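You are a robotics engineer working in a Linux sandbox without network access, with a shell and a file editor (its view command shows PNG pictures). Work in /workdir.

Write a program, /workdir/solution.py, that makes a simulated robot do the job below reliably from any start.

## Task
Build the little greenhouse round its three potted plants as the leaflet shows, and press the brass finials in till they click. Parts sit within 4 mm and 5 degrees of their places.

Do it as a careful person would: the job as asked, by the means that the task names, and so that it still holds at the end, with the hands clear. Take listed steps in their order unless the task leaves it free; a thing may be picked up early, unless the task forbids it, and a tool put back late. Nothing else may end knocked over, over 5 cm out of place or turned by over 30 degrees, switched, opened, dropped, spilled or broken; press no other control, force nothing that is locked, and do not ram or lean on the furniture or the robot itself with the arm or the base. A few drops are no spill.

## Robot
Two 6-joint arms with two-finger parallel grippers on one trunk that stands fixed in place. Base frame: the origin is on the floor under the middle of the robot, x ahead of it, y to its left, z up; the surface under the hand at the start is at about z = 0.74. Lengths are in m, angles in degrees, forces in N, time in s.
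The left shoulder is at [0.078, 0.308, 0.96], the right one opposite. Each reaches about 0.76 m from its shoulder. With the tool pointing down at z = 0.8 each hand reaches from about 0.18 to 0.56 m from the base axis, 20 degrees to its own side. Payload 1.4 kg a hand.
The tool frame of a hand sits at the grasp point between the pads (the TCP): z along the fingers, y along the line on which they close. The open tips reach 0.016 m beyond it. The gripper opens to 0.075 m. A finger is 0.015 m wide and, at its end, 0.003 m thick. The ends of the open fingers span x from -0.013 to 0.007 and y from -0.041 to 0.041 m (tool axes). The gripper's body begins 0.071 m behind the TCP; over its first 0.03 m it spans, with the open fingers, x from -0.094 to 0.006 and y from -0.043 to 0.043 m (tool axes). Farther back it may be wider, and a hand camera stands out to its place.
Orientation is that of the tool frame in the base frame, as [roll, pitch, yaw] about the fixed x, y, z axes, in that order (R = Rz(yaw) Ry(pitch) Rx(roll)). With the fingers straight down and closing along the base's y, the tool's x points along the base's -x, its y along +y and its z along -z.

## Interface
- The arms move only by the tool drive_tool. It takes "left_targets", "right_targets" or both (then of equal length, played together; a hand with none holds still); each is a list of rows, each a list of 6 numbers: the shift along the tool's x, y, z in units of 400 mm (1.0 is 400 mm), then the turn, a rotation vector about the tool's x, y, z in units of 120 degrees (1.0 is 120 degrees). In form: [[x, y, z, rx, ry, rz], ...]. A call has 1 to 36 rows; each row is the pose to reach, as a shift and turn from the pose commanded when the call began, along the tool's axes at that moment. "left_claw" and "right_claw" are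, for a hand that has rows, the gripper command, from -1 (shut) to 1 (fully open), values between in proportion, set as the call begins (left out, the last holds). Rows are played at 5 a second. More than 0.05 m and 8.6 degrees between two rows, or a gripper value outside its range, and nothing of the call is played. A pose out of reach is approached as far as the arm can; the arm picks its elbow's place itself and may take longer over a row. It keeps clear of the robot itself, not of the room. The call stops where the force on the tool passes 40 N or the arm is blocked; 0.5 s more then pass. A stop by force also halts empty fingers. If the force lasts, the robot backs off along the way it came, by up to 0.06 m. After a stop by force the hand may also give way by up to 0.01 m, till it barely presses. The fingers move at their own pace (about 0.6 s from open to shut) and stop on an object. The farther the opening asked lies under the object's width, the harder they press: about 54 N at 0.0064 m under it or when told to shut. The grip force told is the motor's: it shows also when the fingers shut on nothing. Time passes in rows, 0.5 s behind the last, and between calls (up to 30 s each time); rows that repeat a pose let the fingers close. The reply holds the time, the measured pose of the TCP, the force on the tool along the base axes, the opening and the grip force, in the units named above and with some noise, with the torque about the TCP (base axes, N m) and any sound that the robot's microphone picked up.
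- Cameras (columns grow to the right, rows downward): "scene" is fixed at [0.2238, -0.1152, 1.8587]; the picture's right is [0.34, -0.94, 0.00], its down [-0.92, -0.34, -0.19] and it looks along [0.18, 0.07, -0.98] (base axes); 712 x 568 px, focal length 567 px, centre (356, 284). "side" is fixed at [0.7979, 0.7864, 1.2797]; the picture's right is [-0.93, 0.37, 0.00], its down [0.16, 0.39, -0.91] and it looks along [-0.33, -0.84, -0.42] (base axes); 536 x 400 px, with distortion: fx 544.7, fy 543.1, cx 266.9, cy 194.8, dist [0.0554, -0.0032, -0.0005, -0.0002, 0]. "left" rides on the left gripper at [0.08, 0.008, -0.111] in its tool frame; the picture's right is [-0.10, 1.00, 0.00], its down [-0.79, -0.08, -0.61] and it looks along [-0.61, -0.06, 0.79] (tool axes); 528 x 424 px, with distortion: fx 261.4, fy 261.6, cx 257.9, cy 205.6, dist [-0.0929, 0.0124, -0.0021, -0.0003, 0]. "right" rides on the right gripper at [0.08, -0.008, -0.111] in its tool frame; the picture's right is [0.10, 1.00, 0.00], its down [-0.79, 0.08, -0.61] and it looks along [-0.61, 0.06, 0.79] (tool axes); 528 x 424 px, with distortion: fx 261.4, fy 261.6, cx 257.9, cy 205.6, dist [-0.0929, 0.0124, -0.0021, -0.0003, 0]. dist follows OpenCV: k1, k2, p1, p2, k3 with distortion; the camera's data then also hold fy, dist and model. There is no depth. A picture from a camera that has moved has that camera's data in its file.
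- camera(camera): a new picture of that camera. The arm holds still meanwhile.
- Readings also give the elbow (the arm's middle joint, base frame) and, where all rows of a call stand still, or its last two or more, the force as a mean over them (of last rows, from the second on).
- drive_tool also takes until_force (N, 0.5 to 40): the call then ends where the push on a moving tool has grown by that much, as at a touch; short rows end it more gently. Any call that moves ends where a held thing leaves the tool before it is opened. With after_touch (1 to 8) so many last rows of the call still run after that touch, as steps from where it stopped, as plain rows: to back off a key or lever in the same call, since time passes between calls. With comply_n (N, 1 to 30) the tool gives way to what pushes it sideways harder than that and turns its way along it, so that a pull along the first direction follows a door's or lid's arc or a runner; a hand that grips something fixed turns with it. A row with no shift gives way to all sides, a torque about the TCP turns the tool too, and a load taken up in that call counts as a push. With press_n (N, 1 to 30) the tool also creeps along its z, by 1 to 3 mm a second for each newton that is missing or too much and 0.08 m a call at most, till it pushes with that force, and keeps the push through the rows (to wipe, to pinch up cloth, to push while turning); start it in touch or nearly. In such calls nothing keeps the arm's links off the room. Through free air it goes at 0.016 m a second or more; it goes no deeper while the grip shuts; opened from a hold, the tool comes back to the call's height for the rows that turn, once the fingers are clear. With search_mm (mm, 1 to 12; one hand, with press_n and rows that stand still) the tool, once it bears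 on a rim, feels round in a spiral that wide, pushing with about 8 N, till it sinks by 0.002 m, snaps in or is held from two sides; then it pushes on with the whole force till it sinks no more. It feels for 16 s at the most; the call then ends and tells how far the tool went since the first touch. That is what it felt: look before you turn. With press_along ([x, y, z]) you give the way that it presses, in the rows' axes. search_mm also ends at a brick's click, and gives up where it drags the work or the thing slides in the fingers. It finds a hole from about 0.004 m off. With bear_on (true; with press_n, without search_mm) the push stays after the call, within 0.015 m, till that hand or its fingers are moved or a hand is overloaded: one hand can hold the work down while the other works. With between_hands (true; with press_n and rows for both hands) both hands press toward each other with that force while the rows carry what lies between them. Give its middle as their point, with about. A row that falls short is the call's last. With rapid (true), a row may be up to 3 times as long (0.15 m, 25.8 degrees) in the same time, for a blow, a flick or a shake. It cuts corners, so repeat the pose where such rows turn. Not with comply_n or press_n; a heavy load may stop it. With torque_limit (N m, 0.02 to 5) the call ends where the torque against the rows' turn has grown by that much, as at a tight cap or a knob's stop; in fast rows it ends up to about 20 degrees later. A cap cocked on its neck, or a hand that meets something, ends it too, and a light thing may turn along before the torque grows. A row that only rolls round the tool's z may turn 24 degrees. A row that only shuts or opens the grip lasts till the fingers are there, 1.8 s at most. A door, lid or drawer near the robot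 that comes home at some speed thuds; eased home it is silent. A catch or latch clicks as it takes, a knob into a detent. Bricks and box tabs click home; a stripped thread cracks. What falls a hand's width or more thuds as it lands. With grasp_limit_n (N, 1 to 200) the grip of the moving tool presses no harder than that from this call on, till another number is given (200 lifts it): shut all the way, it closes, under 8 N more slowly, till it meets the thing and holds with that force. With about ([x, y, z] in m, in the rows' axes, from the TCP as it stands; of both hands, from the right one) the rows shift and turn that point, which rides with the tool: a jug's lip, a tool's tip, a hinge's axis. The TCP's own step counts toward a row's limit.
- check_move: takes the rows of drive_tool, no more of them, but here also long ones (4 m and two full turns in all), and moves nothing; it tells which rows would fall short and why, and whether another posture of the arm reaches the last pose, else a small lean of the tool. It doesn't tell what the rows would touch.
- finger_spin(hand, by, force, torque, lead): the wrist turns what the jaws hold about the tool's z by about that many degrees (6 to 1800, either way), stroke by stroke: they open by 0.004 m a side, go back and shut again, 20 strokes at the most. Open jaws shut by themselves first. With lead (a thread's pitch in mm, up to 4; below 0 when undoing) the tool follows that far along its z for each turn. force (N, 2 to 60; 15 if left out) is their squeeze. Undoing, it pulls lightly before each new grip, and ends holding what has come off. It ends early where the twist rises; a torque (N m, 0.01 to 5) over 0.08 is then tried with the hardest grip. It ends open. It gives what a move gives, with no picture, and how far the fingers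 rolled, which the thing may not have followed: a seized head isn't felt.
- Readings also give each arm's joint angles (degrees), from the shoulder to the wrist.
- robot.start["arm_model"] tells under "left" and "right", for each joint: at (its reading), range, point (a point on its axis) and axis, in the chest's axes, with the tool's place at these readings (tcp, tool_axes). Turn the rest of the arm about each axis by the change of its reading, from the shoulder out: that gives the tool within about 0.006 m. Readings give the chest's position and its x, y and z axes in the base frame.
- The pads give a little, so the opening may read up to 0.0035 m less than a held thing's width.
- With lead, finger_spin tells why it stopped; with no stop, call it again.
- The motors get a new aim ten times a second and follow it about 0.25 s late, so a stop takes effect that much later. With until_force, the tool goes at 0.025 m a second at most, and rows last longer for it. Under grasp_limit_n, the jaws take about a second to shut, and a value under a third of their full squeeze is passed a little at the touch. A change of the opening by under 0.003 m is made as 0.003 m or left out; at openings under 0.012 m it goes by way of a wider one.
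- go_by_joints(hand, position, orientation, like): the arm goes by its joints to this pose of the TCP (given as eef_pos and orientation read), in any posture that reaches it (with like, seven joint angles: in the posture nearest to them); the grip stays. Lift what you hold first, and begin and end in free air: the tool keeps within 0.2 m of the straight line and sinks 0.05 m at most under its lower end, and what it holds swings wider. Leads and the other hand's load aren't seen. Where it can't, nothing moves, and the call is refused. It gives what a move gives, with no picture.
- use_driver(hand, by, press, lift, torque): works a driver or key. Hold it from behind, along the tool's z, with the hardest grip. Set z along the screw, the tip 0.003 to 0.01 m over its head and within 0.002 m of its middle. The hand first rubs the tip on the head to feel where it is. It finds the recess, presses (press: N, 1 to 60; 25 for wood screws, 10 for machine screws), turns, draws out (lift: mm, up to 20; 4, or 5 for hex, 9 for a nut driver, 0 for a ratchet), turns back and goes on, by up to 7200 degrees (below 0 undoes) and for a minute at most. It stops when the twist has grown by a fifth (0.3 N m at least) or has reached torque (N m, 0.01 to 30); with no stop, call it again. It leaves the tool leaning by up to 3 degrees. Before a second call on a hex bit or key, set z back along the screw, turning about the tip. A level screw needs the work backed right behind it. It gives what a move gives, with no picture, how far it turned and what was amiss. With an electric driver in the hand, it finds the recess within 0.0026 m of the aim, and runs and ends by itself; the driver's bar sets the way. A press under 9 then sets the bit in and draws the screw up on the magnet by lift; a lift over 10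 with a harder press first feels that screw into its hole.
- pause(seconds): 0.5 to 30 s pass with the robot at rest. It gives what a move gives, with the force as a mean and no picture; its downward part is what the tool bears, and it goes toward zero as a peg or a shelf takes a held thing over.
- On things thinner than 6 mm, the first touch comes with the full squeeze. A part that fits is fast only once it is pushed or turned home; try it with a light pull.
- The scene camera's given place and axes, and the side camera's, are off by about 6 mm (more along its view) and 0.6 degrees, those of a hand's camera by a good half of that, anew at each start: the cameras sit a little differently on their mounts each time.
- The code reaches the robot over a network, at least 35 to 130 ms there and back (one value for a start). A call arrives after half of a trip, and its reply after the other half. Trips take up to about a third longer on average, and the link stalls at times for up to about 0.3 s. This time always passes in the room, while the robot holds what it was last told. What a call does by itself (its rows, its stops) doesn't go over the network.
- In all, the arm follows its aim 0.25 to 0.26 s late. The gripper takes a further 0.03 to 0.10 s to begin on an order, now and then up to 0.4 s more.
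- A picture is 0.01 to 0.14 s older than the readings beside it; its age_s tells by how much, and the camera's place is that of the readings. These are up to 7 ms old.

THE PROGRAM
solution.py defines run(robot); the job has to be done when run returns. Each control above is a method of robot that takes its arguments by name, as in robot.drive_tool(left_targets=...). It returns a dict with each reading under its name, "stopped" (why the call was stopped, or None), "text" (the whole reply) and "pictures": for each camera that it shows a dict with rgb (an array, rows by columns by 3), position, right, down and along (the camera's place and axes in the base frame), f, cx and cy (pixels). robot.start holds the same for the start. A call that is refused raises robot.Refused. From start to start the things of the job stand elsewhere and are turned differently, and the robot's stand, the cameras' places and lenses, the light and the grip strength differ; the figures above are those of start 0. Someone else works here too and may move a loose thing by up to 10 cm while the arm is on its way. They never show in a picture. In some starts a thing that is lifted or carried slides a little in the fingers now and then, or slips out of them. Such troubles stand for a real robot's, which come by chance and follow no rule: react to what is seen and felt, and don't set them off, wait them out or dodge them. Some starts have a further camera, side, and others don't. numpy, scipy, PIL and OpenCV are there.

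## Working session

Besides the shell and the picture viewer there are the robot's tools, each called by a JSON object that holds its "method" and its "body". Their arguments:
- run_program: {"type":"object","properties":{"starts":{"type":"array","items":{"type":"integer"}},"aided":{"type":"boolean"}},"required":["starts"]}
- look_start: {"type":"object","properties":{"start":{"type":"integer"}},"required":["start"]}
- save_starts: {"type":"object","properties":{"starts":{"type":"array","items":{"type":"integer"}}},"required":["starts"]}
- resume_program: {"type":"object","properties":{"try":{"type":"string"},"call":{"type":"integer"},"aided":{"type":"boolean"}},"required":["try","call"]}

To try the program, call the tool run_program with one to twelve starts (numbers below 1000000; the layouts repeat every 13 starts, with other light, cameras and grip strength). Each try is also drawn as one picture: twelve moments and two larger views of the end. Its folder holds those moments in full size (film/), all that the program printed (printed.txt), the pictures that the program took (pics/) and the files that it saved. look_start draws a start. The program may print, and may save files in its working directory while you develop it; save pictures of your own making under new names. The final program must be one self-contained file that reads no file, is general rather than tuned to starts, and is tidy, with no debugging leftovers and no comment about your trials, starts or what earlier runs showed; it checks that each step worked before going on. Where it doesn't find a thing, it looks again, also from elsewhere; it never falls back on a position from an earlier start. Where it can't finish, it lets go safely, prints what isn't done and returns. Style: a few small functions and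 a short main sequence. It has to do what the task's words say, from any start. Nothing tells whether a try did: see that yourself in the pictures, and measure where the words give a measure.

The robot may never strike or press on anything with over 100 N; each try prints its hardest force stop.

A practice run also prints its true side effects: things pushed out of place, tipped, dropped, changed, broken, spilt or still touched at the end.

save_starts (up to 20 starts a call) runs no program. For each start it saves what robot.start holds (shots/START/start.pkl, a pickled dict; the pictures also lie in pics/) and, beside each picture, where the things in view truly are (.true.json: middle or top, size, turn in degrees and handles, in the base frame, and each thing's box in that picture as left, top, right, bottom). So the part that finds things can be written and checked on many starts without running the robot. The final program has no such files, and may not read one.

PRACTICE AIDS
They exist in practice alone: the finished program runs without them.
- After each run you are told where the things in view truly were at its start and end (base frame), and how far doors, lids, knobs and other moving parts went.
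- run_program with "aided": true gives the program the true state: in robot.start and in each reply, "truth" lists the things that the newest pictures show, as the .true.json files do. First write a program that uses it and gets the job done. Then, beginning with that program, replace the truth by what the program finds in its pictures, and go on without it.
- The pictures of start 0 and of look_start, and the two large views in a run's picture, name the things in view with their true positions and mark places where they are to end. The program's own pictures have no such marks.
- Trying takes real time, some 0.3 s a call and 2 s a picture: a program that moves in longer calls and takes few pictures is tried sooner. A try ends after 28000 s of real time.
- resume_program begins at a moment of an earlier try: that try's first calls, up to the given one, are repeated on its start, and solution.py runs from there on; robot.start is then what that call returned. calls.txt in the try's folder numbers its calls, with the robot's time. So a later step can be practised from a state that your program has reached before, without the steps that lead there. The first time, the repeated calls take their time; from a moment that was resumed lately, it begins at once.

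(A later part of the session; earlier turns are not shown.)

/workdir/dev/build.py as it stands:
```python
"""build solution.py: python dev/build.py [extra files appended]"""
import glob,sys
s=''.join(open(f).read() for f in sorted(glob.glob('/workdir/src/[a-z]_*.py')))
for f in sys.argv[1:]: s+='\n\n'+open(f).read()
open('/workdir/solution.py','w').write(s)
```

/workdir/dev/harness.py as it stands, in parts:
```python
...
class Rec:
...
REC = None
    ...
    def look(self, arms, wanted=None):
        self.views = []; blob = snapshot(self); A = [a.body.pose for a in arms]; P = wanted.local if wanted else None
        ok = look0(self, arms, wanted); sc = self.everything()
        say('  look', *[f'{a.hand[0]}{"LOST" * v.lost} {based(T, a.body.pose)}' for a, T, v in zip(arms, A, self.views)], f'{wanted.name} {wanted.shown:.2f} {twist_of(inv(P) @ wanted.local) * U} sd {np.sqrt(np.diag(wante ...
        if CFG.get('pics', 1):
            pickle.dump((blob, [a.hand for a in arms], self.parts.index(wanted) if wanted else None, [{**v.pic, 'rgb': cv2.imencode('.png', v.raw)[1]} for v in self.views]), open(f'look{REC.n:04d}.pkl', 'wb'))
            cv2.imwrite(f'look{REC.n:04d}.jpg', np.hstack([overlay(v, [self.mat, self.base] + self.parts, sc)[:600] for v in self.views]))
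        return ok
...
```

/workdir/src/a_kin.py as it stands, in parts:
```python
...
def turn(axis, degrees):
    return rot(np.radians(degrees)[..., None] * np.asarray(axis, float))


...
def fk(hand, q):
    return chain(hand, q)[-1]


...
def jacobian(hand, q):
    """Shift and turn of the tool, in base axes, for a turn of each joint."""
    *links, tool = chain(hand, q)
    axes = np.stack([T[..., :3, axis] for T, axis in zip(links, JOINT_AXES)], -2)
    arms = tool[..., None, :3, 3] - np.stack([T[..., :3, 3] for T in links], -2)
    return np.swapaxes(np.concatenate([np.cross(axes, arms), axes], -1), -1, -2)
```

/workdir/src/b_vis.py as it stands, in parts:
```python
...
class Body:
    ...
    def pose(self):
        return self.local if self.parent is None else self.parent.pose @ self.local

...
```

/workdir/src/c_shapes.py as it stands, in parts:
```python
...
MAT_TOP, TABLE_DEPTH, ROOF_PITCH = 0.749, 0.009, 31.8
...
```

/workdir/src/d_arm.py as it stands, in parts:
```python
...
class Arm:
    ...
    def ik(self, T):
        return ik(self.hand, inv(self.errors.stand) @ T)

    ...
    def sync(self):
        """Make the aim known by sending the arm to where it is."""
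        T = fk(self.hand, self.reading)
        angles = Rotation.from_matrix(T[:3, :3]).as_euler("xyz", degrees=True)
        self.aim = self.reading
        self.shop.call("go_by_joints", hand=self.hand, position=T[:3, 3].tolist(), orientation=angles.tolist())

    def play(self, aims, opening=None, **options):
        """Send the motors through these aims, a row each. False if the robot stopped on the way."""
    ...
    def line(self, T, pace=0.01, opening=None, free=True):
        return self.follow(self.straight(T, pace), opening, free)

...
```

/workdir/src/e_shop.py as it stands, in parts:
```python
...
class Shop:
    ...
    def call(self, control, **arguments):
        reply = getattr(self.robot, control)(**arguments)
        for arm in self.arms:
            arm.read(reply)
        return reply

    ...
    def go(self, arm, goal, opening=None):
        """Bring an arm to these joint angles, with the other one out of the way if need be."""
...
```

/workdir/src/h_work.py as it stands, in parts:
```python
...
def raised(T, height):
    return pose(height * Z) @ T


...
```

{"method": "resume_program", "body": {"try": "010_start1", "call": 206}}

```text
start 1: the program ran to its end; ended at 350 s after 30 calls; force stops 0; side effects: none; picture: runs/012_start1/film.png
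truly, at the start (base frame, m): small aloe pot middle [0.343, -0.107, 0.778], turned -30.0 degrees; small moss pot middle [0.261, 0.081, 0.778], turned -154.0 degrees; small houseleek pot middle [0.302, -0.008, 0.778], turned 85.0 degrees; corner post middle [0.56, 0.35, 0.816], turned -90.0 degrees; corner post middle [0.5, 0.35, 0.816], turned -90.0 degrees; corner post middle [0.44, 0.35, 0.816], turned -90.0 degrees; corner post middle [0.38, 0.35, 0.816], turned -90.0 degrees; wide pane middle [0.57, 0.21, 0.798], turned -90.0 degrees; narrow pane middle [0.466, 0.21, 0.798], turned -90.0 degrees; wide pane middle [0.518, 0.21, 0.798], turned -90.0 degrees; narrow pane middle [0.414, 0.21, 0.798], turned -90.0 degrees; eaves frame middle [0.525, -0.27, 0.755], turned -90.0 degrees; ridge bar middle [0.347, -0.375, 0.758], turned 0.0 degrees; gable middle [0.355, 0.21, 0.776], turned -90.0 degrees; roof pane middle [0.395, -0.24, 0.758], turned -90.0 degrees; gable middle [0.295, 0.21, 0.776], turned -90.0 degrees
truly, at the end (base frame, m): small aloe pot middle [0.459, 0.035, 0.799], turned -44.0 degrees; small moss pot middle [0.462, -0.016, 0.799], turned -31.0 degrees; small houseleek pot middle [0.461, -0.061, 0.799], turned 98.0 degrees; corner post middle [0.56, 0.35, 0.816], turned -90.0 degrees; corner post middle [0.5, 0.35, 0.816], turned -90.0 degrees; corner post middle [0.44, 0.35, 0.816], turned -90.0 degrees; corner post middle [0.506, -0.095, 0.82], turned 179.0 degrees; wide pane middle [0.57, 0.21, 0.798], turned -90.0 degrees; narrow pane middle [0.466, 0.21, 0.798], turned -90.0 degrees; wide pane middle [0.518, 0.21, 0.798], turned -90.0 degrees; narrow pane middle [0.414, 0.21, 0.798], turned -90.0 degrees; eaves frame middle [0.525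, -0.27, 0.755], turned -90.0 degrees; ridge bar middle [0.347, -0.375, 0.758], turned 0.0 degrees; gable middle [0.355, 0.21, 0.776], turned -90.0 degrees; roof pane middle [0.395, -0.24, 0.758], turned -90.0 degrees; gable middle [0.295, 0.21, 0.776], turned -90.0 degrees
09] slack [-0.08, -0.68, -0.48, 0.36, 1.36, 0.67]
dq [-0.0, -0.03, -0.31, 0.41, 0.5, 0.1] slack [0.02, -0.95, -0.47, 0.26, 1.06, 0.87]
dq [0.06, 0.04, -0.78, 0.41, 0.19, 0.1] slack [0.06, -1.29, 0.01, 0.15, 1.07, 1.07]
dq [0.03, 0.01, -1.91, 1.18, 0.31, 0.3] slack [0.13, -1.6, 1.62, -0.73, 0.97, 1.07]
dq [0.01, -0.03, -0.5, 0.52, 0.01, 0.2] slack [0.22, -1.87, 1.82, -0.95, 1.16, 1.17]
dq [0.01, -0.03, -0.0, 0.12, 0.31, 0.5] slack [0.31, -2.14, 1.52, -0.76, 1.05, 0.97]
dq [0.03, -0.28, 0.69, -0.13, 0.0, 0.4] slack [0.38, -2.16, 0.54, -0.33, 1.25, 0.87]
dq [0.05, 0.03, -0.1, 0.08, 0.28, 0.09] slack [0.43, -2.48, 0.34, -0.11, 1.17, 1.08]
dq [0.07, -1.67, 1.12, -0.23, 0.2, 0.61] slack [0.46, -1.11, -1.08, 0.41, 1.16, 0.77]
dq [0.17, 0.03, -0.05, 0.01, 0.21, 0.19] slack [0.39, -1.44, -1.33, 0.71, 1.15, 0.88]
dq [-0.03, 0.03, -2.08, 0.61, 0.09, -0.0] slack [0.32, -1.17, 1.05, -0.2, 0.86, 0.58]
dq [-0.02, -0.0, 0.0, 0.3, -0.0, -0.0] slack [0.23, -0.87, 1.35, -0.81, 0.67, 0.28]
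dq [0.0, 0.01, 0.01, 0.01, 0.0, -0.1] slack [0.13, -0.58, 1.64, -1.11, 0.47, 0.08]
dq [-0.05, 0.01, 0.91, -0.59, 0.01, 0.0] slack [0.08, -0.29, 1.03, -0.82, 0.25, -0.23]
dq [-0.05, 0.01, 0.21, -0.39, -0.01, -0.0] slack [0.04, 0.0, 1.12, -0.73, 0.07, -0.53]
dq [0.0, 0.05, -0.01, 0.01, 0.01, -0.1] slack [-0.07, 0.25, 1.43, -1.04, -0.14, -0.73]
dq [-0.12, 0.01, 0.88, -0.74, -0.01, -0.11] slack [-0.05, 0.55, 0.85, -0.61, -0.33, -0.92]
dq [0.01, 0.02, 0.01, 0.0, -0.1, -0.4] slack [-0.16, 0.82, 1.14, -0.91, -0.43, -0.82]
dq [-0.09, 0.01, 0.52, -0.47, 0.01, -0.1] slack [-0.17, 1.11, 0.92, -0.74, -0.63, -1.03]
dq [-0.06, 0.48, 1.01, -0.57, 0.01, -0.69] slack [-0.21, 0.94, 0.2, -0.47, -0.85, -0.63]
dq [-0.01, 0.04, 0.01, -0.01, -0.21, -0.2] slack [-0.3, 1.2, 0.49, -0.76, -0.84, -0.73]
dq [-0.0, -0.01, 0.07, -0.54, -0.2, -0.31] slack [-0.39, 1.51, 0.73, -0.52, -0.84, -0.73]
dq [-0.09, 1.42, 0.24, -0.16, -0.3, -0.49] slack [-0.4, 0.39, 0.79, -0.66, -0.74, -0.53]
dq [-0.16, -0.01, 0.05, -0.06, -0.02, -0.21] slack [-0.35, 0.7, 1.04, -0.9, -0.92, -0.62]
[236] time 28.0 9.552602052688599
[236] mode gbj [-47.5  57.5 -51.9  54.8  28.7 -40.5]
Traceback (most recent call last):
  File "solution.py", line 1735, in run
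    if CFG.get('extra'): exec(open(CFG['extra']).read(), globals(), locals()); return
                         ~~~~^^^^^^^^^^^^^^^^^^^^^^^^^^^^^^^^^^^^^^^^^^^^^^^^
  File "<string>", line 14, in <module>
  File "<string>", line 4, in gbj
NameError: name 'arm' is not defined. Did you mean: 'Arm'?
```

```bash
cd /workdir && sed -i "s/exec(open(CFG\['extra'\]).read(), globals(), locals())/globals().update(locals()); exec(open(CFG['extra']).read(), globals())/" dev/harness.py && python dev/build.py dev/harness.py && head -8 runs/012_start1/printed.txt
```

```text
[208] mode drive [-47.6  57.5 -51.   54.   26.6 -40.4]
dq [-0.01, -0.01, 0.0, 0.0, 0.2, 0.0] slack [-0.2, 0.42, -0.16, 0.19, 0.96, -0.42]
dq [0.03, -0.03, -0.81, 0.61, 0.11, 0.0] slack [-0.13, 0.15, 0.34, -0.12, 1.05, -0.13]
dq [0.06, -0.01, -0.01, 0.19, 0.19, -0.0] slack [-0.09, -0.14, 0.05, -0.02, 1.06, 0.17]
dq [0.09, 0.01, -0.05, 0.16, 0.1, 0.01] slack [-0.08, -0.45, -0.19, 0.13, 1.16, 0.47]
dq [0.1, -0.07, -0.01, 0.06, -0.01, 0.09] slack [-0.08, -0.68, -0.48, 0.36, 1.36, 0.67]
dq [-0.0, -0.03, -0.31, 0.41, 0.5, 0.1] slack [0.02, -0.95, -0.47, 0.26, 1.06, 0.87]
dq [0.06, 0.04, -0.78, 0.41, 0.19, 0.1] slack [0.06, -1.29, 0.01, 0.15, 1.07, 1.07]
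```

{"method": "resume_program", "body": {"try": "010_start1", "call": 206}}

```text
start 1: the program ran to its end; ended at 424 s after 115 calls; force stops 0; side effects: none; picture: runs/013_start1/film.png
truly, at the start (base frame, m): small aloe pot middle [0.343, -0.107, 0.778], turned -30.0 degrees; small moss pot middle [0.261, 0.081, 0.778], turned -154.0 degrees; small houseleek pot middle [0.302, -0.008, 0.778], turned 85.0 degrees; corner post middle [0.56, 0.35, 0.816], turned -90.0 degrees; corner post middle [0.5, 0.35, 0.816], turned -90.0 degrees; corner post middle [0.44, 0.35, 0.816], turned -90.0 degrees; corner post middle [0.38, 0.35, 0.816], turned -90.0 degrees; wide pane middle [0.57, 0.21, 0.798], turned -90.0 degrees; narrow pane middle [0.466, 0.21, 0.798], turned -90.0 degrees; wide pane middle [0.518, 0.21, 0.798], turned -90.0 degrees; narrow pane middle [0.414, 0.21, 0.798], turned -90.0 degrees; eaves frame middle [0.525, -0.27, 0.755], turned -90.0 degrees; ridge bar middle [0.347, -0.375, 0.758], turned 0.0 degrees; gable middle [0.355, 0.21, 0.776], turned -90.0 degrees; roof pane middle [0.395, -0.24, 0.758], turned -90.0 degrees; gable middle [0.295, 0.21, 0.776], turned -90.0 degrees
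truly, at the end (base frame, m): small aloe pot middle [0.459, 0.035, 0.799], turned -44.0 degrees; small moss pot middle [0.462, -0.016, 0.799], turned -31.0 degrees; small houseleek pot middle [0.461, -0.061, 0.799], turned 98.0 degrees; corner post middle [0.56, 0.35, 0.816], turned -90.0 degrees; corner post middle [0.5, 0.35, 0.816], turned -90.0 degrees; corner post middle [0.44, 0.35, 0.816], turned -90.0 degrees; corner post middle [0.506, -0.095, 0.82], turned 179.0 degrees; wide pane middle [0.57, 0.21, 0.798], turned -90.0 degrees; narrow pane middle [0.466, 0.21, 0.798], turned -90.0 degrees; wide pane middle [0.518, 0.21, 0.798], turned -90.0 degrees; narrow pane middle [0.414, 0.21, 0.798], turned -90.0 degrees; eaves frame middle [0.525, -0.27, 0.755], turned -90.0 degrees; ridge bar middle [0.347, -0.375, 0.758], turned 0.0 degrees; gable middle [0.355, 0.21, 0.776], turned -90.0 degrees; roof pane middle [0.395, -0.24, 0.758], turned -90.0 degrees; gable middle [0.295, 0.21, 0.776], turned -90.0 degrees
7, 0.61, 0.83, 1.01]
dq [0.05, -0.03, -0.28, 0.34, -0.02, 0.3] slack [0.09, -1.47, -1.08, 0.58, 1.05, 1.01]
dq [0.03, -0.13, -0.01, 0.01, 0.02, 0.4] slack [0.15, -1.64, -1.37, 0.87, 1.23, 0.9]
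dq [0.01, -0.45, -0.31, 0.26, 0.6, 0.2] slack [0.24, -1.48, -1.36, 0.91, 0.83, 1.01]
dq [0.05, -0.1, -0.31, 0.39, 0.18, 0.2] slack [0.29, -1.68, -1.35, 0.82, 0.85, 1.11]
dq [0.03, -0.07, -0.76, 0.52, 0.01, 0.6] slack [0.36, -1.91, -0.89, 0.6, 1.04, 0.81]
dq [0.09, -0.77, -0.11, 0.18, 0.19, 0.2] slack [0.37, -1.44, -1.08, 0.72, 1.05, 0.91]
dq [-0.04, -0.1, 0.04, -0.06, 0.08, 0.1] slack [0.31, -1.03, -0.82, 0.48, 0.76, 0.51]
dq [-0.01, 0.04, -0.03, 0.01, 0.0, 0.0] slack [0.22, -0.77, -0.5, 0.16, 0.56, 0.21]
dq [-0.0, 0.0, -0.0, -0.0, -0.0, -0.1] slack [0.13, -0.47, -0.2, -0.14, 0.36, 0.01]
dq [-0.07, 0.03, 0.0, -0.02, 0.01, -0.0] slack [0.1, -0.2, 0.1, -0.42, 0.16, -0.29]
dq [-0.14, 0.01, 0.02, 0.01, 0.02, -0.09] slack [0.14, 0.09, 0.38, -0.73, -0.07, -0.49]
dq [0.08, -0.02, 0.06, -0.22, -0.11, -0.0] slack [-0.04, 0.41, 0.62, -0.8, -0.16, -0.79]
dq [-0.11, -0.0, 0.1, -0.4, -0.01, -0.0] slack [-0.03, 0.71, 0.82, -0.7, -0.35, -1.09]
dq [-0.04, 0.04, 0.0, -0.13, -0.02, -0.61] slack [-0.09, 0.96, 1.12, -0.88, -0.54, -0.78]
dq [-0.05, 0.01, 0.76, -0.38, 0.03, -0.19] slack [-0.14, 1.25, 0.66, -0.79, -0.76, -0.89]
dq [-0.03, 0.74, 0.05, -0.18, -0.11, -0.4] slack [-0.21, 0.81, 0.91, -0.92, -0.85, -0.79]
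dq [-0.02, 0.01, 0.52, -0.39, -0.01, -0.2] slack [-0.29, 1.1, 0.69, -0.83, -1.04, -0.89]
dq [0.04, 0.01, 0.51, -0.59, -0.29, -0.1] slack [-0.43, 1.39, 0.48, -0.53, -0.95, -1.09]
dq [-0.19, 0.72, -0.02, -0.07, 0.01, -0.59] slack [-0.34, 0.96, 0.8, -0.76, -1.16, -0.8]
dq [-0.12, 0.04, 0.13, -0.29, -0.31, -0.21] slack [-0.33, 1.22, 0.96, -0.77, -1.06, -0.89]
[321] time 22.099999999999966 7.288572788238525
time: 424.4
left_eef_pos: [0.4106, 0.0527, 0.9834]
left_orientation: [-179.5, 29.7, -174.5]
left_force: [0.2, 0.6, 3.0]
left_torque: [0.06, 0.02, -0.01]
left_opening: 0.0293
left_grasp_force: 0.0
left_joint angles: [39.2, 21.2, 0.0, 79.9, 56.6, 110.0, 40.6]
left_elbow: [0.149, 0.227, 1.206]
right_eef_pos: [0.5082, -0.1834, 0.8575]
right_orientation: [132.6, 46.7, -152.1]
right_force: [-0.5, 0.4, 0.4]
right_torque: [-0.02, 0.05, 0.01]
right_opening: 0.0
right_grasp_force: 41.5
right_joint angles: [-2.0, 48.2, 0.0, 77.9, 46.4, 27.9, -46.8]
right_elbow: [0.277, -0.3071, 1.1361]
chest position: [0.0001, -0.0001, 0.9599]
chest axes: [[1.0, 0.0, 0.0], [0.0, 1.0, 0.0], [0.0, 0.0, 1.0]]
```

```bash
cd /workdir && tail -n +31 runs/013_start1/printed.txt | cut -c1-300
```

```text
[236] mode gbj [-47.5  57.5 -51.9  54.8  28.7 -40.5]
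dq [0.04, 0.01, -0.06, 0.04, -0.09, 0.01] slack [-0.28, 0.38, 0.8, -0.64, -0.64, -0.33]
dq [0.03, -0.02, -0.0, 0.0, 0.01, 0.1] slack [-0.21, 0.1, 0.51, -0.34, -0.44, -0.13]
dq [-0.05, -0.07, 0.08, 0.02, 0.1, 0.0] slack [-0.06, -0.13, 0.12, -0.07, -0.34, 0.17]
dq [0.12, 0.04, -0.01, 0.06, -0.0, -0.01] slack [-0.08, -0.46, -0.16, 0.17, -0.14, 0.47]
dq [0.09, -0.05, 0.0, -0.03, -0.01, 0.09] slack [-0.07, -0.71, -0.47, 0.5, 0.07, 0.68]
dq [0.02, 0.01, -0.28, 0.52, 0.01, 0.0] slack [0.01, -1.02, -0.48, 0.28, 0.26, 0.98]
dq [0.06, -0.0, -0.82, 0.58, -0.01, 0.2] slack [0.05, -1.32, 0.03, 0.0, 0.48, 1.08]
dq [0.03, -0.05, -0.02, 0.11, 0.01, 0.4] slack [0.12, -1.57, -0.25, 0.2, 0.66, 0.98]
dq [0.02, -0.02, -0.01, 0.0, 0.01, 0.3] slack [0.2, -1.84, -0.54, 0.5, 0.85, 0.98]
dq [0.02, -0.05, 0.0, 0.17, 0.1, 0.3] slack [0.28, -2.09, -0.84, 0.63, 0.96, 0.98]
dq [0.03, 0.03, -1.17, 0.82, 0.08, 0.2] slack [0.35, -2.43, 0.03, 0.11, 1.08, 1.08]
dq [0.01, -0.78, -0.0, 0.15, 0.21, 0.61] slack [0.44, -1.94, -0.27, 0.26, 1.06, 0.77]
dq [0.19, -0.06, -0.0, -0.04, -0.01, 0.19] slack [0.35, -2.19, -0.56, 0.59, 1.27, 0.88]
dq [0.03, -0.47, -0.09, 0.2, 0.5, 0.0] slack [0.43, -2.01, -0.78, 0.69, 0.97, 1.18]
dq [0.01, -0.05, -0.02, 0.0, 0.01, 0.1] slack [0.32, -1.66, -0.45, 0.39, 0.76, 0.78]
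dq [-0.01, -0.06, 0.12, -0.09, -0.01, -0.1] slack [0.23, -1.3, -0.28, 0.18, 0.57, 0.58]
dq [-0.01, 0.04, -0.02, 0.01, 0.0, 0.0] slack [0.15, -1.03, 0.05, -0.13, 0.37, 0.27]
dq [-0.04, 0.01, 0.72, -0.28, 0.02, 0.01] slack [0.09, -0.75, -0.37, -0.15, 0.15, -0.03]
dq [-0.05, -0.01, 0.06, -0.25, -0.02, -0.01] slack [0.03, -0.44, -0.13, -0.2, -0.04, -0.32]
dq [-0.09, 0.05, 0.01, -0.12, -0.0, -0.1] slack [0.02, -0.19, 0.16, -0.38, -0.23, -0.52]
dq [-0.06, -0.01, 0.45, -0.32, 0.02, -0.19] slack [-0.02, 0.13, 0.01, -0.36, -0.45, -0.63]
dq [-0.06, 0.02, 0.13, -0.17, -0.02, -0.3] slack [-0.06, 0.41, 0.17, -0.49, -0.63, -0.63]
dq [-0.02, -0.02, 0.06, -0.04, -0.11, -0.01] slack [-0.14, 0.73, 0.41, -0.75, -0.73, -0.93]
dq [-0.04, 0.03, 0.42, -0.5, 0.01, -0.1] slack [-0.2, 0.99, 0.3, -0.55, -0.94, -1.13]
dq [-0.0, 0.02, 0.15, -0.21, -0.59, -0.3] slack [-0.3, 1.27, 0.44, -0.64, -0.55, -1.13]
dq [-0.04, 0.01, 1.23, -0.76, -0.01, -0.2] slack [-0.36, 1.56, -0.49, -0.18, -0.74, -1.23]
dq [-0.03, 0.05, -0.0, -0.23, -0.12, -0.31] slack [-0.43, 1.82, -0.19, -0.25, -0.82, -1.23]
dq [-0.05, 0.98, 0.0, 0.02, -0.28, -0.49] slack [-0.48, 1.14, 0.11, -0.56, -0.74, -1.03]
[264] time 22.0 7.105672359466553
[265] mode drive [-40.   23.4  -9.1  54.3  19.9 -39.9]
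dq [-0.0, -0.02, 0.0, 0.01, -0.0, 0.1] slack [0.55, -1.56, 0.24, 1.1, -0.46, 0.91]
dq [0.29, -0.27, -0.0, 0.68, -0.01, 0.2] slack [0.36, -1.59, -0.06, 0.71, -0.26, 1.01]
dq [0.16, -0.43, -0.06, 0.36, -0.01, 0.3] slack [0.31, -1.46, -0.3, 0.66, -0.04, 1.01]
dq [0.01, -0.06, 0.03, 0.3, 0.0, 0.3] slack [0.39, -1.7, -0.62, 0.65, 0.15, 1.01]
dq [0.03, -0.36, -0.03, 0.25, 0.01, 0.4] slack [0.46, -1.63, -0.9, 0.7, 0.34, 0.91]
dq [0.2, -0.57, -0.11, 0.44, 0.1, 0.21] slack [0.37, -1.36, -1.09, 0.56, 0.44, 1.01]
dq [0.0, -0.25, -0.02, 0.05, -0.0, 0.39] slack [0.46, -1.41, -1.37, 0.82, 0.64, 0.91]
dq [0.06, -0.01, -0.67, 0.73, -0.01, 0.3] slack [0.5, -1.7, -0.99, 0.38, 0.86, 0.91]
dq [0.13, -0.44, -0.1, 0.03, 0.12, 0.31] slack [0.47, -1.55, -1.2, 0.66, 0.94, 0.9]
dq [0.17, -0.03, -0.71, 0.45, -0.02, 0.29] slack [0.4, -1.82, -0.78, 0.51, 1.16, 0.91]
dq [0.16, -0.1, -0.42, 0.48, 0.13, 0.3] slack [0.33, -2.02, -0.66, 0.33, 1.23, 0.91]
dq [0.2, -0.95, -0.02, 0.01, 0.2, 0.3] slack [0.24, -1.37, -0.94, 0.62, 1.23, 0.91]
dq [0.03, -0.04, -0.45, 0.51, 0.47, 0.19] slack [0.31, -1.63, -0.79, 0.41, 0.96, 1.01]
dq [0.18, -0.38, -0.01, 0.14, 0.04, 0.31] slack [0.23, -1.55, -1.09, 0.56, 1.12, 1.0]
dq [-0.04, -0.09, -0.04, -0.04, 0.18, -0.01] slack [0.17, -1.16, -0.75, 0.3, 0.74, 0.71]
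dq [0.0, -0.03, 0.02, -0.02, -0.0, -0.0] slack [0.07, -0.82, -0.47, 0.02, 0.55, 0.41]
dq [-0.11, 0.06, -0.02, 0.01, -0.0, -0.1] slack [0.08, -0.58, -0.15, -0.28, 0.35, 0.21]
dq [-0.02, -0.0, 0.02, -0.18, -0.01, 0.0] slack [-0.0, -0.28, 0.12, -0.41, 0.15, -0.09]
dq [-0.06, 0.01, 0.02, 0.01, 0.02, 0.0] slack [-0.05, 0.01, 0.4, -0.72, -0.06, -0.39]
dq [-0.06, 0.03, -0.0, -0.02, 0.01, -0.1] slack [-0.09, 0.28, 0.71, -1.0, -0.28, -0.59]
dq [-0.09, -0.02, 0.06, -0.42, -0.03, -0.11] slack [-0.09, 0.6, 0.94, -0.88, -0.44, -0.78]
dq [-0.02, 0.0, 0.42, -0.48, 0.03, -0.29] slack [-0.17, 0.9, 0.82, -0.7, -0.67, -0.79]
dq [0.01, 0.14, -0.03, 0.01, -0.09, -0.3] slack [-0.28, 1.06, 1.14, -1.01, -0.78, -0.8]
dq [-0.06, 0.43, 0.39, -0.43, -0.22, -0.11] slack [-0.32, 0.93, 1.06, -0.88, -0.76, -0.99]
dq [0.02, 0.29, 0.12, -0.28, -0.09, -0.6] slack [-0.44, 0.94, 1.24, -0.91, -0.86, -0.69]
dq [-0.14, 0.21, 0.25, -0.05, -0.12, -0.2] slack [-0.4, 1.03, 1.28, -1.15, -0.94, -0.79]
dq [-0.07, 0.53, 0.28, -0.33, -0.29, -0.2] slack [-0.43, 0.8, 1.3, -1.12, -0.86, -0.89]
dq [-0.04, 0.0, 0.79, -0.71, -0.32, -0.1] slack [-0.49, 1.1, 0.81, -0.71, -0.74, -1.09]
[293] time 27.80000000000001 8.804680109024048
[293] mode gbj [-38.8  20.8  -9.4  56.   20.  -37.8]
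dq [0.02, 0.01, -0.02, -0.02, -0.09, -0.0] slack [-0.41, 0.79, 0.53, -0.38, -0.45, -0.79]
dq [0.02, -0.02, -0.01, 0.01, 0.01, 0.0] slack [-0.34, 0.51, 0.24, -0.09, -0.26, -0.49]
dq [-0.02, 0.0, 0.01, 0.01, 0.09, -0.0] slack [-0.21, 0.21, -0.07, 0.2, -0.15, -0.19]
dq [0.02, -0.02, -0.01, 0.0, 0.01, 0.0] slack [-0.13, -0.07, -0.36, 0.5, 0.04, 0.11]
dq [0.08, -0.02, -0.05, 0.16, -0.01, 0.11] slack [-0.11, -0.36, -0.61, 0.64, 0.25, 0.3]
dq [0.04, -0.02, -0.0, 0.05, 0.01, -0.0] slack [-0.05, -0.63, -0.91, 0.89, 0.44, 0.61]
dq [0.0, -0.05, -0.02, 0.51, 0.0, 0.1] slack [0.05, -0.88, -1.19, 0.68, 0.63, 0.81]
dq [0.11, 0.02, -0.43, 0.36, 0.0, 0.1] slack [0.04, -1.2, -1.07, 0.61, 0.83, 1.01]
dq [0.05, -0.03, -0.28, 0.34, -0.02, 0.3] slack [0.09, -1.47, -1.08, 0.58, 1.05, 1.01]
dq [0.03, -0.13, -0.01, 0.01, 0.02, 0.4] slack [0.15, -1.64, -1.37, 0.87, 1.23, 0.9]
dq [0.01, -0.45, -0.31, 0.26, 0.6, 0.2] slack [0.24, -1.48, -1.36, 0.91, 0.83, 1.01]
dq [0.05, -0.1, -0.31, 0.39, 0.18, 0.2] slack [0.29, -1.68, -1.35, 0.82, 0.85, 1.11]
dq [0.03, -0.07, -0.76, 0.52, 0.01, 0.6] slack [0.36, -1.91, -0.89, 0.6, 1.04, 0.81]
dq [0.09, -0.77, -0.11, 0.18, 0.19, 0.2] slack [0.37, -1.44, -1.08, 0.72, 1.05, 0.91]
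dq [-0.04, -0.1, 0.04, -0.06, 0.08, 0.1] slack [0.31, -1.03, -0.82, 0.48, 0.76, 0.51]
dq [-0.01, 0.04, -0.03, 0.01, 0.0, 0.0] slack [0.22, -0.77, -0.5, 0.16, 0.56, 0.21]
dq [-0.0, 0.0, -0.0, -0.0, -0.0, -0.1] slack [0.13, -0.47, -0.2, -0.14, 0.36, 0.01]
dq [-0.07, 0.03, 0.0, -0.02, 0.01, -0.0] slack [0.1, -0.2, 0.1, -0.42, 0.16, -0.29]
dq [-0.14, 0.01, 0.02, 0.01, 0.02, -0.09] slack [0.14, 0.09, 0.38, -0.73, -0.07, -0.49]
dq [0.08, -0.02, 0.06, -0.22, -0.11, -0.0] slack [-0.04, 0.41, 0.62, -0.8, -0.16, -0.79]
dq [-0.11, -0.0, 0.1, -0.4, -0.01, -0.0] slack [-0.03, 0.71, 0.82, -0.7, -0.35, -1.09]
dq [-0.04, 0.04, 0.0, -0.13, -0.02, -0.61] slack [-0.09, 0.96, 1.12, -0.88, -0.54, -0.78]
dq [-0.05, 0.01, 0.76, -0.38, 0.03, -0.19] slack [-0.14, 1.25, 0.66, -0.79, -0.76, -0.89]
dq [-0.03, 0.74, 0.05, -0.18, -0.11, -0.4] slack [-0.21, 0.81, 0.91, -0.92, -0.85, -0.79]
dq [-0.02, 0.01, 0.52, -0.39, -0.01, -0.2] slack [-0.29, 1.1, 0.69, -0.83, -1.04, -0.89]
dq [0.04, 0.01, 0.51, -0.59, -0.29, -0.1] slack [-0.43, 1.39, 0.48, -0.53, -0.95, -1.09]
dq [-0.19, 0.72, -0.02, -0.07, 0.01, -0.59] slack [-0.34, 0.96, 0.8, -0.76, -1.16, -0.8]
dq [-0.12, 0.04, 0.13, -0.29, -0.31, -0.21] slack [-0.33, 1.22, 0.96, -0.77, -1.06, -0.89]
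[321] time 22.099999999999966 7.288572788238525
time: 424.4
left_eef_pos: [0.4106, 0.0527, 0.9834]
left_orientation: [-179.5, 29.7, -174.5]
left_force: [0.2, 0.6, 3.0]
left_torque: [0.06, 0.02, -0.01]
left_opening: 0.0293
left_grasp_force: 0.0
left_joint angles: [39.2, 21.2, 0.0, 79.9, 56.6, 110.0, 40.6]
left_elbow: [0.149, 0.227, 1.206]
right_eef_pos: [0.5082, -0.1834, 0.8575]
right_orientation: [132.6, 46.7, -152.1]
right_force: [-0.5, 0.4, 0.4]
right_torque: [-0.02, 0.05, 0.01]
right_opening: 0.0
right_grasp_force: 41.5
right_joint angles: [-2.0, 48.2, 0.0, 77.9, 46.4, 27.9, -46.8]
right_elbow: [0.277, -0.3071, 1.1361]
chest position: [0.0001, -0.0001, 0.9599]
chest axes: [[1.0, 0.0, 0.0], [0.0, 1.0, 0.0], [0.0, 0.0, 1.0]]
```

```bash
cd /workdir && cat > dev/x3.py <<'EOF'
other,arm=shop.arms
def show(tag,r=None): print(tag,'z',(arm.body.pose[:3,3]*1000).round(1),'slack',np.degrees(arm.aim-arm.reading).round(2).tolist(),'F',arm.force,'T',REC.log[-1][3]['right_torque'],'JtF',(jacobian('right',arm.reading)[:3].T@arm.force).round(2).tolist())
T=pose((0.40,-0.17,MAT_TOP+0.016),turn(Y,180))
shop.go(arm,arm.ik(raised(T,0.06)));shop.look([arm])
arm.line(raised(T,0.005));show('above')
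arm.line(raised(T,-0.002),0.002,free=False);show('touch')
A=fk('right',arm.aim)
for k in range(1,13):
    ok=arm.play([ik('right',raised(A,-0.004*k))]*4);show(f'depth {4*k}')
    if not ok: print(REC.log[-2][3]['text']); break
arm.line(raised(T,0.02),free=False);arm.line(raised(T,0.002),0.002);show('again')
t0=REC.t
r=shop.call('drive_tool',right_targets=[[0]*6]*15,press_n=15);print(r['text'][-700:]);show('press');print(REC.t-t0)
r=shop.call('drive_tool',right_targets=[[0]*6]*4);show('after')
r=shop.call('drive_tool',right_targets=[[0,0,-0.02/0.4,0,0,0]]*4);show('up20')
arm.sync();show('sync')
arm.line(raised(T,0.02),free=False);arm.line(raised(T,0.005),0.002);show('again')
r=shop.call('drive_tool',right_targets=[[0,0,0.01*k/0.4,0,0,0] for k in range(1,8)],until_force=8);print(r['stopped']);show('until')
r=shop.call('drive_tool',right_targets=[[0]*6]*4);show('after')
arm.sync();show('sync')
arm.line(raised(T,0.04),free=False)
EOF
echo '{"resume":"/workdir/runs/010_start1/step04_206.pkl","extra":"/workdir/dev/x3.py"}' > dev/cfg.json; python dev/build.py dev/harness.py
```

```text
(no output)
```

{"method": "resume_program", "body": {"try": "010_start1", "call": 206}}

```text
start 1: the program ran to its end; ended at 372 s after 29 calls; force stops 0; side effects: none; picture: runs/014_start1/film.png
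truly, at the start (base frame, m): small aloe pot middle [0.343, -0.107, 0.778], turned -30.0 degrees; small moss pot middle [0.261, 0.081, 0.778], turned -154.0 degrees; small houseleek pot middle [0.302, -0.008, 0.778], turned 85.0 degrees; corner post middle [0.56, 0.35, 0.816], turned -90.0 degrees; corner post middle [0.5, 0.35, 0.816], turned -90.0 degrees; corner post middle [0.44, 0.35, 0.816], turned -90.0 degrees; corner post middle [0.38, 0.35, 0.816], turned -90.0 degrees; wide pane middle [0.57, 0.21, 0.798], turned -90.0 degrees; narrow pane middle [0.466, 0.21, 0.798], turned -90.0 degrees; wide pane middle [0.518, 0.21, 0.798], turned -90.0 degrees; narrow pane middle [0.414, 0.21, 0.798], turned -90.0 degrees; eaves frame middle [0.525, -0.27, 0.755], turned -90.0 degrees; ridge bar middle [0.347, -0.375, 0.758], turned 0.0 degrees; gable middle [0.355, 0.21, 0.776], turned -90.0 degrees; roof pane middle [0.395, -0.24, 0.758], turned -90.0 degrees; gable middle [0.295, 0.21, 0.776], turned -90.0 degrees
truly, at the end (base frame, m): small aloe pot middle [0.459, 0.035, 0.799], turned -44.0 degrees; small moss pot middle [0.462, -0.016, 0.799], turned -31.0 degrees; small houseleek pot middle [0.461, -0.061, 0.799], turned 98.0 degrees; corner post middle [0.56, 0.35, 0.816], turned -90.0 degrees; corner post middle [0.5, 0.35, 0.816], turned -90.0 degrees; corner post middle [0.44, 0.35, 0.816], turned -90.0 degrees; corner post middle [0.506, -0.095, 0.82], turned 179.0 degrees; wide pane middle [0.57, 0.21, 0.798], turned -90.0 degrees; narrow pane middle [0.466, 0.21, 0.798], turned -90.0 degrees; wide pane middle [0.518, 0.21, 0.798], turned -90.0 degrees; narrow pane middle [0.414, 0.21, 0.798], turned -90.0 degrees; eaves frame middle [0.525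, -0.27, 0.755], turned -90.0 degrees; ridge bar middle [0.347, -0.375, 0.758], turned 0.0 degrees; gable middle [0.355, 0.21, 0.776], turned -90.0 degrees; roof pane middle [0.396, -0.237, 0.758], turned -90.0 degrees; gable middle [0.295, 0.21, 0.776], turned -90.0 degrees
.8 -169.4  768.5] slack [-0.46, 1.66, 0.46, -0.74, -0.51, -0.69] F [0.4 0.7 3.7] T [0.0, 0.05, -0.02] JtF [0.19, -1.38, -0.86, -0.02, 0.16, 0.04]
[0.14, -0.48, 0.29]
left_torque: [0.02, -0.02, 0.05]
left_opening: 0.0293
left_grasp_force: 0.1
left_joint angles: [-55.4, 0.5, 0.0, 85.7, 75.1, 89.7, 2.5]
left_elbow: [0.073, 0.3181, 1.2239]
right_eef_pos: [0.3988, -0.1714, 0.7667]
right_orientation: [177.6, 1.2, 178.9]
right_force: [-1.3, 0.0, 16.0]
right_mean force: [-1.23, -0.3, 13.34]
right_torque: [-0.05, 0.08, -0.04]
right_opening: 0.0
right_grasp_force: 41.7
right_joint angles: [17.7, 41.1, 0.0, 99.6, 37.4, 88.1, 18.8]
right_elbow: [0.244, -0.2411, 1.159]
right joints allow a turn about the tool's z of: [100.0, -140.0]
chest position: [-0.0001, 0.0, 0.9599]
chest axes: [[1.0, 0.0, 0.0002], [0.0, 1.0, -0.0001], [-0.0002, 0.0001, 1.0]]
press z [ 399.7 -169.4  766.9] slack [-0.43, 1.46, 0.38, -0.48, -0.6, -0.69] F [-1.3  0.  16. ] T [-0.05, 0.08, -0.04] JtF [0.17, -5.23, -2.21, 0.83, 0.38, 0.03]
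3.599999999999966
after z [ 399.8 -169.3  766.9] slack [-0.44, 1.46, 0.39, -0.46, -0.6, -0.69] F [-1.9 -0.5 16.5] T [-0.05, 0.03, -0.06] JtF [0.08, -5.26, -2.01, 1.02, 0.34, 0.01]
up20 z [ 399.6 -169.3  768.2] slack [-0.41, 1.63, 0.43, -0.7, -0.69, -0.68] F [-0.6  0.8  9.1] T [-0.03, 0.01, -0.03] JtF [0.35, -3.05, -1.41, 0.38, 0.34, 0.05]
sync z [ 400.  -169.8  768.8] slack [-0.06, 0.08, 0.12, -0.17, -0.03, -0.01] F [ 0.6 -0.4  4.4] T [-0.04, -0.01, 0.0] JtF [-0.21, -1.59, -0.92, 0.04, -0.01, -0.01]
again z [ 399.  -170.8  768.7] slack [-0.4, 1.39, 0.38, -0.69, 0.08, -0.62] F [-0.7  0.7  3.1] T [-0.07, 0.03, -0.01] JtF [0.33, -0.97, -0.34, 0.22, 0.21, 0.04]
[232]   REPLY stopped in row 3 (right hand): the force on the tool changed by as much as was asked; the commanded pose now lies on the row's line, as far along as the tool got []
stopped in row 3 (right hand): the force on the tool changed by as much as was asked; the commanded pose now lies on the row's line, as far along as the tool got
until z [ 399.1 -170.1  768.9] slack [-0.43, 1.4, 0.43, -0.69, -0.03, -0.63] F [1.  0.  4.9] T [-0.01, -0.07, 0.0] JtF [-0.13, -1.85, -1.2, -0.06, 0.05, 0.01]
after z [ 399.  -170.1  769.1] slack [-0.43, 1.38, 0.5, -0.81, -0.03, -0.63] F [-0.1 -0.4  4. ] T [0.0, -0.02, -0.02] JtF [-0.12, -1.32, -0.59, 0.19, 0.02, -0.01]
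sync z [ 398.9 -170.6  768.6] slack [-0.07, 0.02, -0.01, -0.02, 0.01, 0.0] F [-0.2 -0.6  1.4] T [-0.01, 0.0, -0.04] JtF [-0.18, -0.41, -0.09, 0.14, -0.06, -0.02]
```

```bash
cd /workdir && cut -c1-260 runs/014_start1/printed.txt | head -40
```

```text
[209]   look r [-0.3  1.   0.5  0.1 -0.  -0.1] 
above z [ 399.8 -172.6  770.1] slack [-0.24, 1.33, 0.62, -0.86, -0.49, -0.68] F [0.6 0.5 1.2] T [-0.03, 0.07, 0.0] JtF [0.09, -0.55, -0.48, -0.13, 0.07, 0.02]
touch z [ 399.6 -172.4  768.3] slack [0.52, 2.13, 0.61, -1.66, 1.19, 0.85] F [-1.1 -2.2  5. ] T [-0.04, 0.03, 0.03] JtF [-0.6, -1.37, -0.17, 0.59, -0.19, -0.09]
depth 4 z [ 399.6 -172.3  768.1] slack [0.48, 2.63, 0.75, -2.32, 1.21, 0.86] F [-0.8 -1.9  7.7] T [-0.08, 0.02, 0.07] JtF [-0.54, -2.37, -0.77, 0.59, -0.11, -0.07]
depth 8 z [ 399.7 -172.   767.9] slack [0.45, 3.18, 0.82, -2.88, 1.2, 0.85] F [-1.8 -3.  10.7] T [-0.06, -0.03, 0.05] JtF [-0.78, -3.14, -0.77, 1.0, -0.17, -0.11]
depth 12 z [ 399.7 -171.8  767.5] slack [0.43, 3.68, 0.93, -3.52, 1.19, 0.85] F [-1.2 -2.5 12.6] T [-0.11, 0.0, 0.07] JtF [-0.69, -3.93, -1.37, 0.89, -0.08, -0.09]
depth 16 z [ 399.6 -171.7  767.3] slack [0.41, 4.25, 0.96, -4.1, 1.18, 0.75] F [-0.8 -2.5 14.5] T [-0.09, 0.07, 0.09] JtF [-0.74, -4.65, -1.83, 0.87, -0.06, -0.08]
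depth 20 z [ 399.3 -171.6  766.9] slack [0.42, 4.76, 1.01, -4.74, 1.08, 0.75] F [-2.  -2.4 15.2] T [-0.13, 0.03, 0.06] JtF [-0.55, -4.67, -1.51, 1.16, 0.03, -0.08]
depth 24 z [ 399.5 -171.5  766.5] slack [0.41, 5.24, 1.13, -5.38, 1.08, 0.75] F [-4.2 -2.4 18.9] T [-0.11, -0.01, 0.02] JtF [-0.27, -5.53, -1.3, 1.8, 0.22, -0.07]
depth 28 z [ 399.8 -171.3  766.1] slack [0.45, 5.62, 1.43, -6.2, 1.0, 0.76] F [-2.6 -3.  22. ] T [-0.1, 0.0, 0.04] JtF [-0.68, -6.85, -2.33, 1.6, 0.11, -0.09]
depth 32 z [ 399.8 -171.2  765.9] slack [0.42, 6.18, 1.45, -6.79, 0.99, 0.75] F [-1.9 -1.9 22.7] T [-0.1, 0.08, 0.02] JtF [-0.4, -7.28, -2.84, 1.38, 0.27, -0.04]
depth 36 z [ 399.9 -170.7  765.6] slack [0.41, 6.7, 1.54, -7.41, 0.88, 0.75] F [-2.1 -3.5 24.9] T [-0.13, 0.03, 0.04] JtF [-0.91, -7.91, -2.94, 1.62, 0.08, -0.11]
depth 40 z [ 400.1 -170.4  765.3] slack [0.38, 7.07, 1.87, -8.3, 0.87, 0.75] F [-2.8 -3.  27.9] T [-0.13, 0.02, 0.03] JtF [-0.65, -8.84, -3.22, 1.88, 0.26, -0.08]
depth 44 z [ 400.3 -170.3  765. ] slack [0.41, 7.54, 2.0, -8.99, 0.78, 0.75] F [-2.2 -3.4 29.8] T [-0.14, 0.02, 0.01] JtF [-0.86, -9.58, -3.7, 1.85, 0.21, -0.09]
depth 48 z [ 399.7 -170.2  763.5] slack [0.41, 7.67, 2.37, -9.97, 0.68, 0.75] F [-1.7 -4.6 30.9] T [-0.13, 0.0, 0.03] JtF [-1.33, -9.96, -3.85, 1.92, 0.03, -0.14]
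again z [ 399.8 -169.4  768.5] slack [-0.46, 1.66, 0.46, -0.74, -0.51, -0.69] F [0.4 0.7 3.7] T [0.0, 0.05, -0.02] JtF [0.19, -1.38, -0.86, -0.02, 0.16, 0.04]
[0.14, -0.48, 0.29]
left_torque: [0.02, -0.02, 0.05]
left_opening: 0.0293
left_grasp_force: 0.1
left_joint angles: [-55.4, 0.5, 0.0, 85.7, 75.1, 89.7, 2.5]
left_elbow: [0.073, 0.3181, 1.2239]
right_eef_pos: [0.3988, -0.1714, 0.7667]
right_orientation: [177.6, 1.2, 178.9]
right_force: [-1.3, 0.0, 16.0]
right_mean force: [-1.23, -0.3, 13.34]
right_torque: [-0.05, 0.08, -0.04]
right_opening: 0.0
right_grasp_force: 41.7
right_joint angles: [17.7, 41.1, 0.0, 99.6, 37.4, 88.1, 18.8]
right_elbow: [0.244, -0.2411, 1.159]
right joints allow a turn about the tool's z of: [100.0, -140.0]
chest position: [-0.0001, 0.0, 0.9599]
chest axes: [[1.0, 0.0, 0.0002], [0.0, 1.0, -0.0001], [-0.0002, 0.0001, 1.0]]
press z [ 399.7 -169.4  766.9] slack [-0.43, 1.46, 0.38, -0.48, -0.6, -0.69] F [-1.3  0.  16. ] T [-0.05, 0.08, -0.04] JtF [0.17, -5.23, -2.21, 0.83, 0.38, 0.03]
3.599999999999966
after z [ 399.8 -169.3  766.9] slack [-0.44, 1.46, 0.39, -0.46, -0.6, -0.69] F [-1.9 -0.5 16.5] T [-0.05, 0.03, -0.06] JtF [0.08, -5.26, -2.01, 1.02, 0.34, 0.01]
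up20 z [ 399.6 -169.3  768.2] slack [-0.41, 1.63, 0.43, -0.7, -0.69, -0.68] F [-0.6  0.8  9.1] T [-0.03, 0.01, -0.03] JtF [0.35, -3.05, -1.41, 0.38, 0.34, 0.05]
sync z [ 400.  -169.8  768.8] slack [-0.06, 0.08, 0.12, -0.17, -0.03, -0.01] F [ 0.6 -0.4  4.4] T [-0.04, -0.01, 0.0] JtF [-0.21, -1.59, -0.92, 0.04, -0.01, -0.01]
again z [ 399.  -170.8  768.7] slack [-0.4, 1.39, 0.38, -0.69, 0.08, -0.62] F [-0.7  0.7  3.1] T [-0.07, 0.03, -0.01] JtF [0.33, -0.97, -0.34, 0.22, 0.21, 0.04]
```

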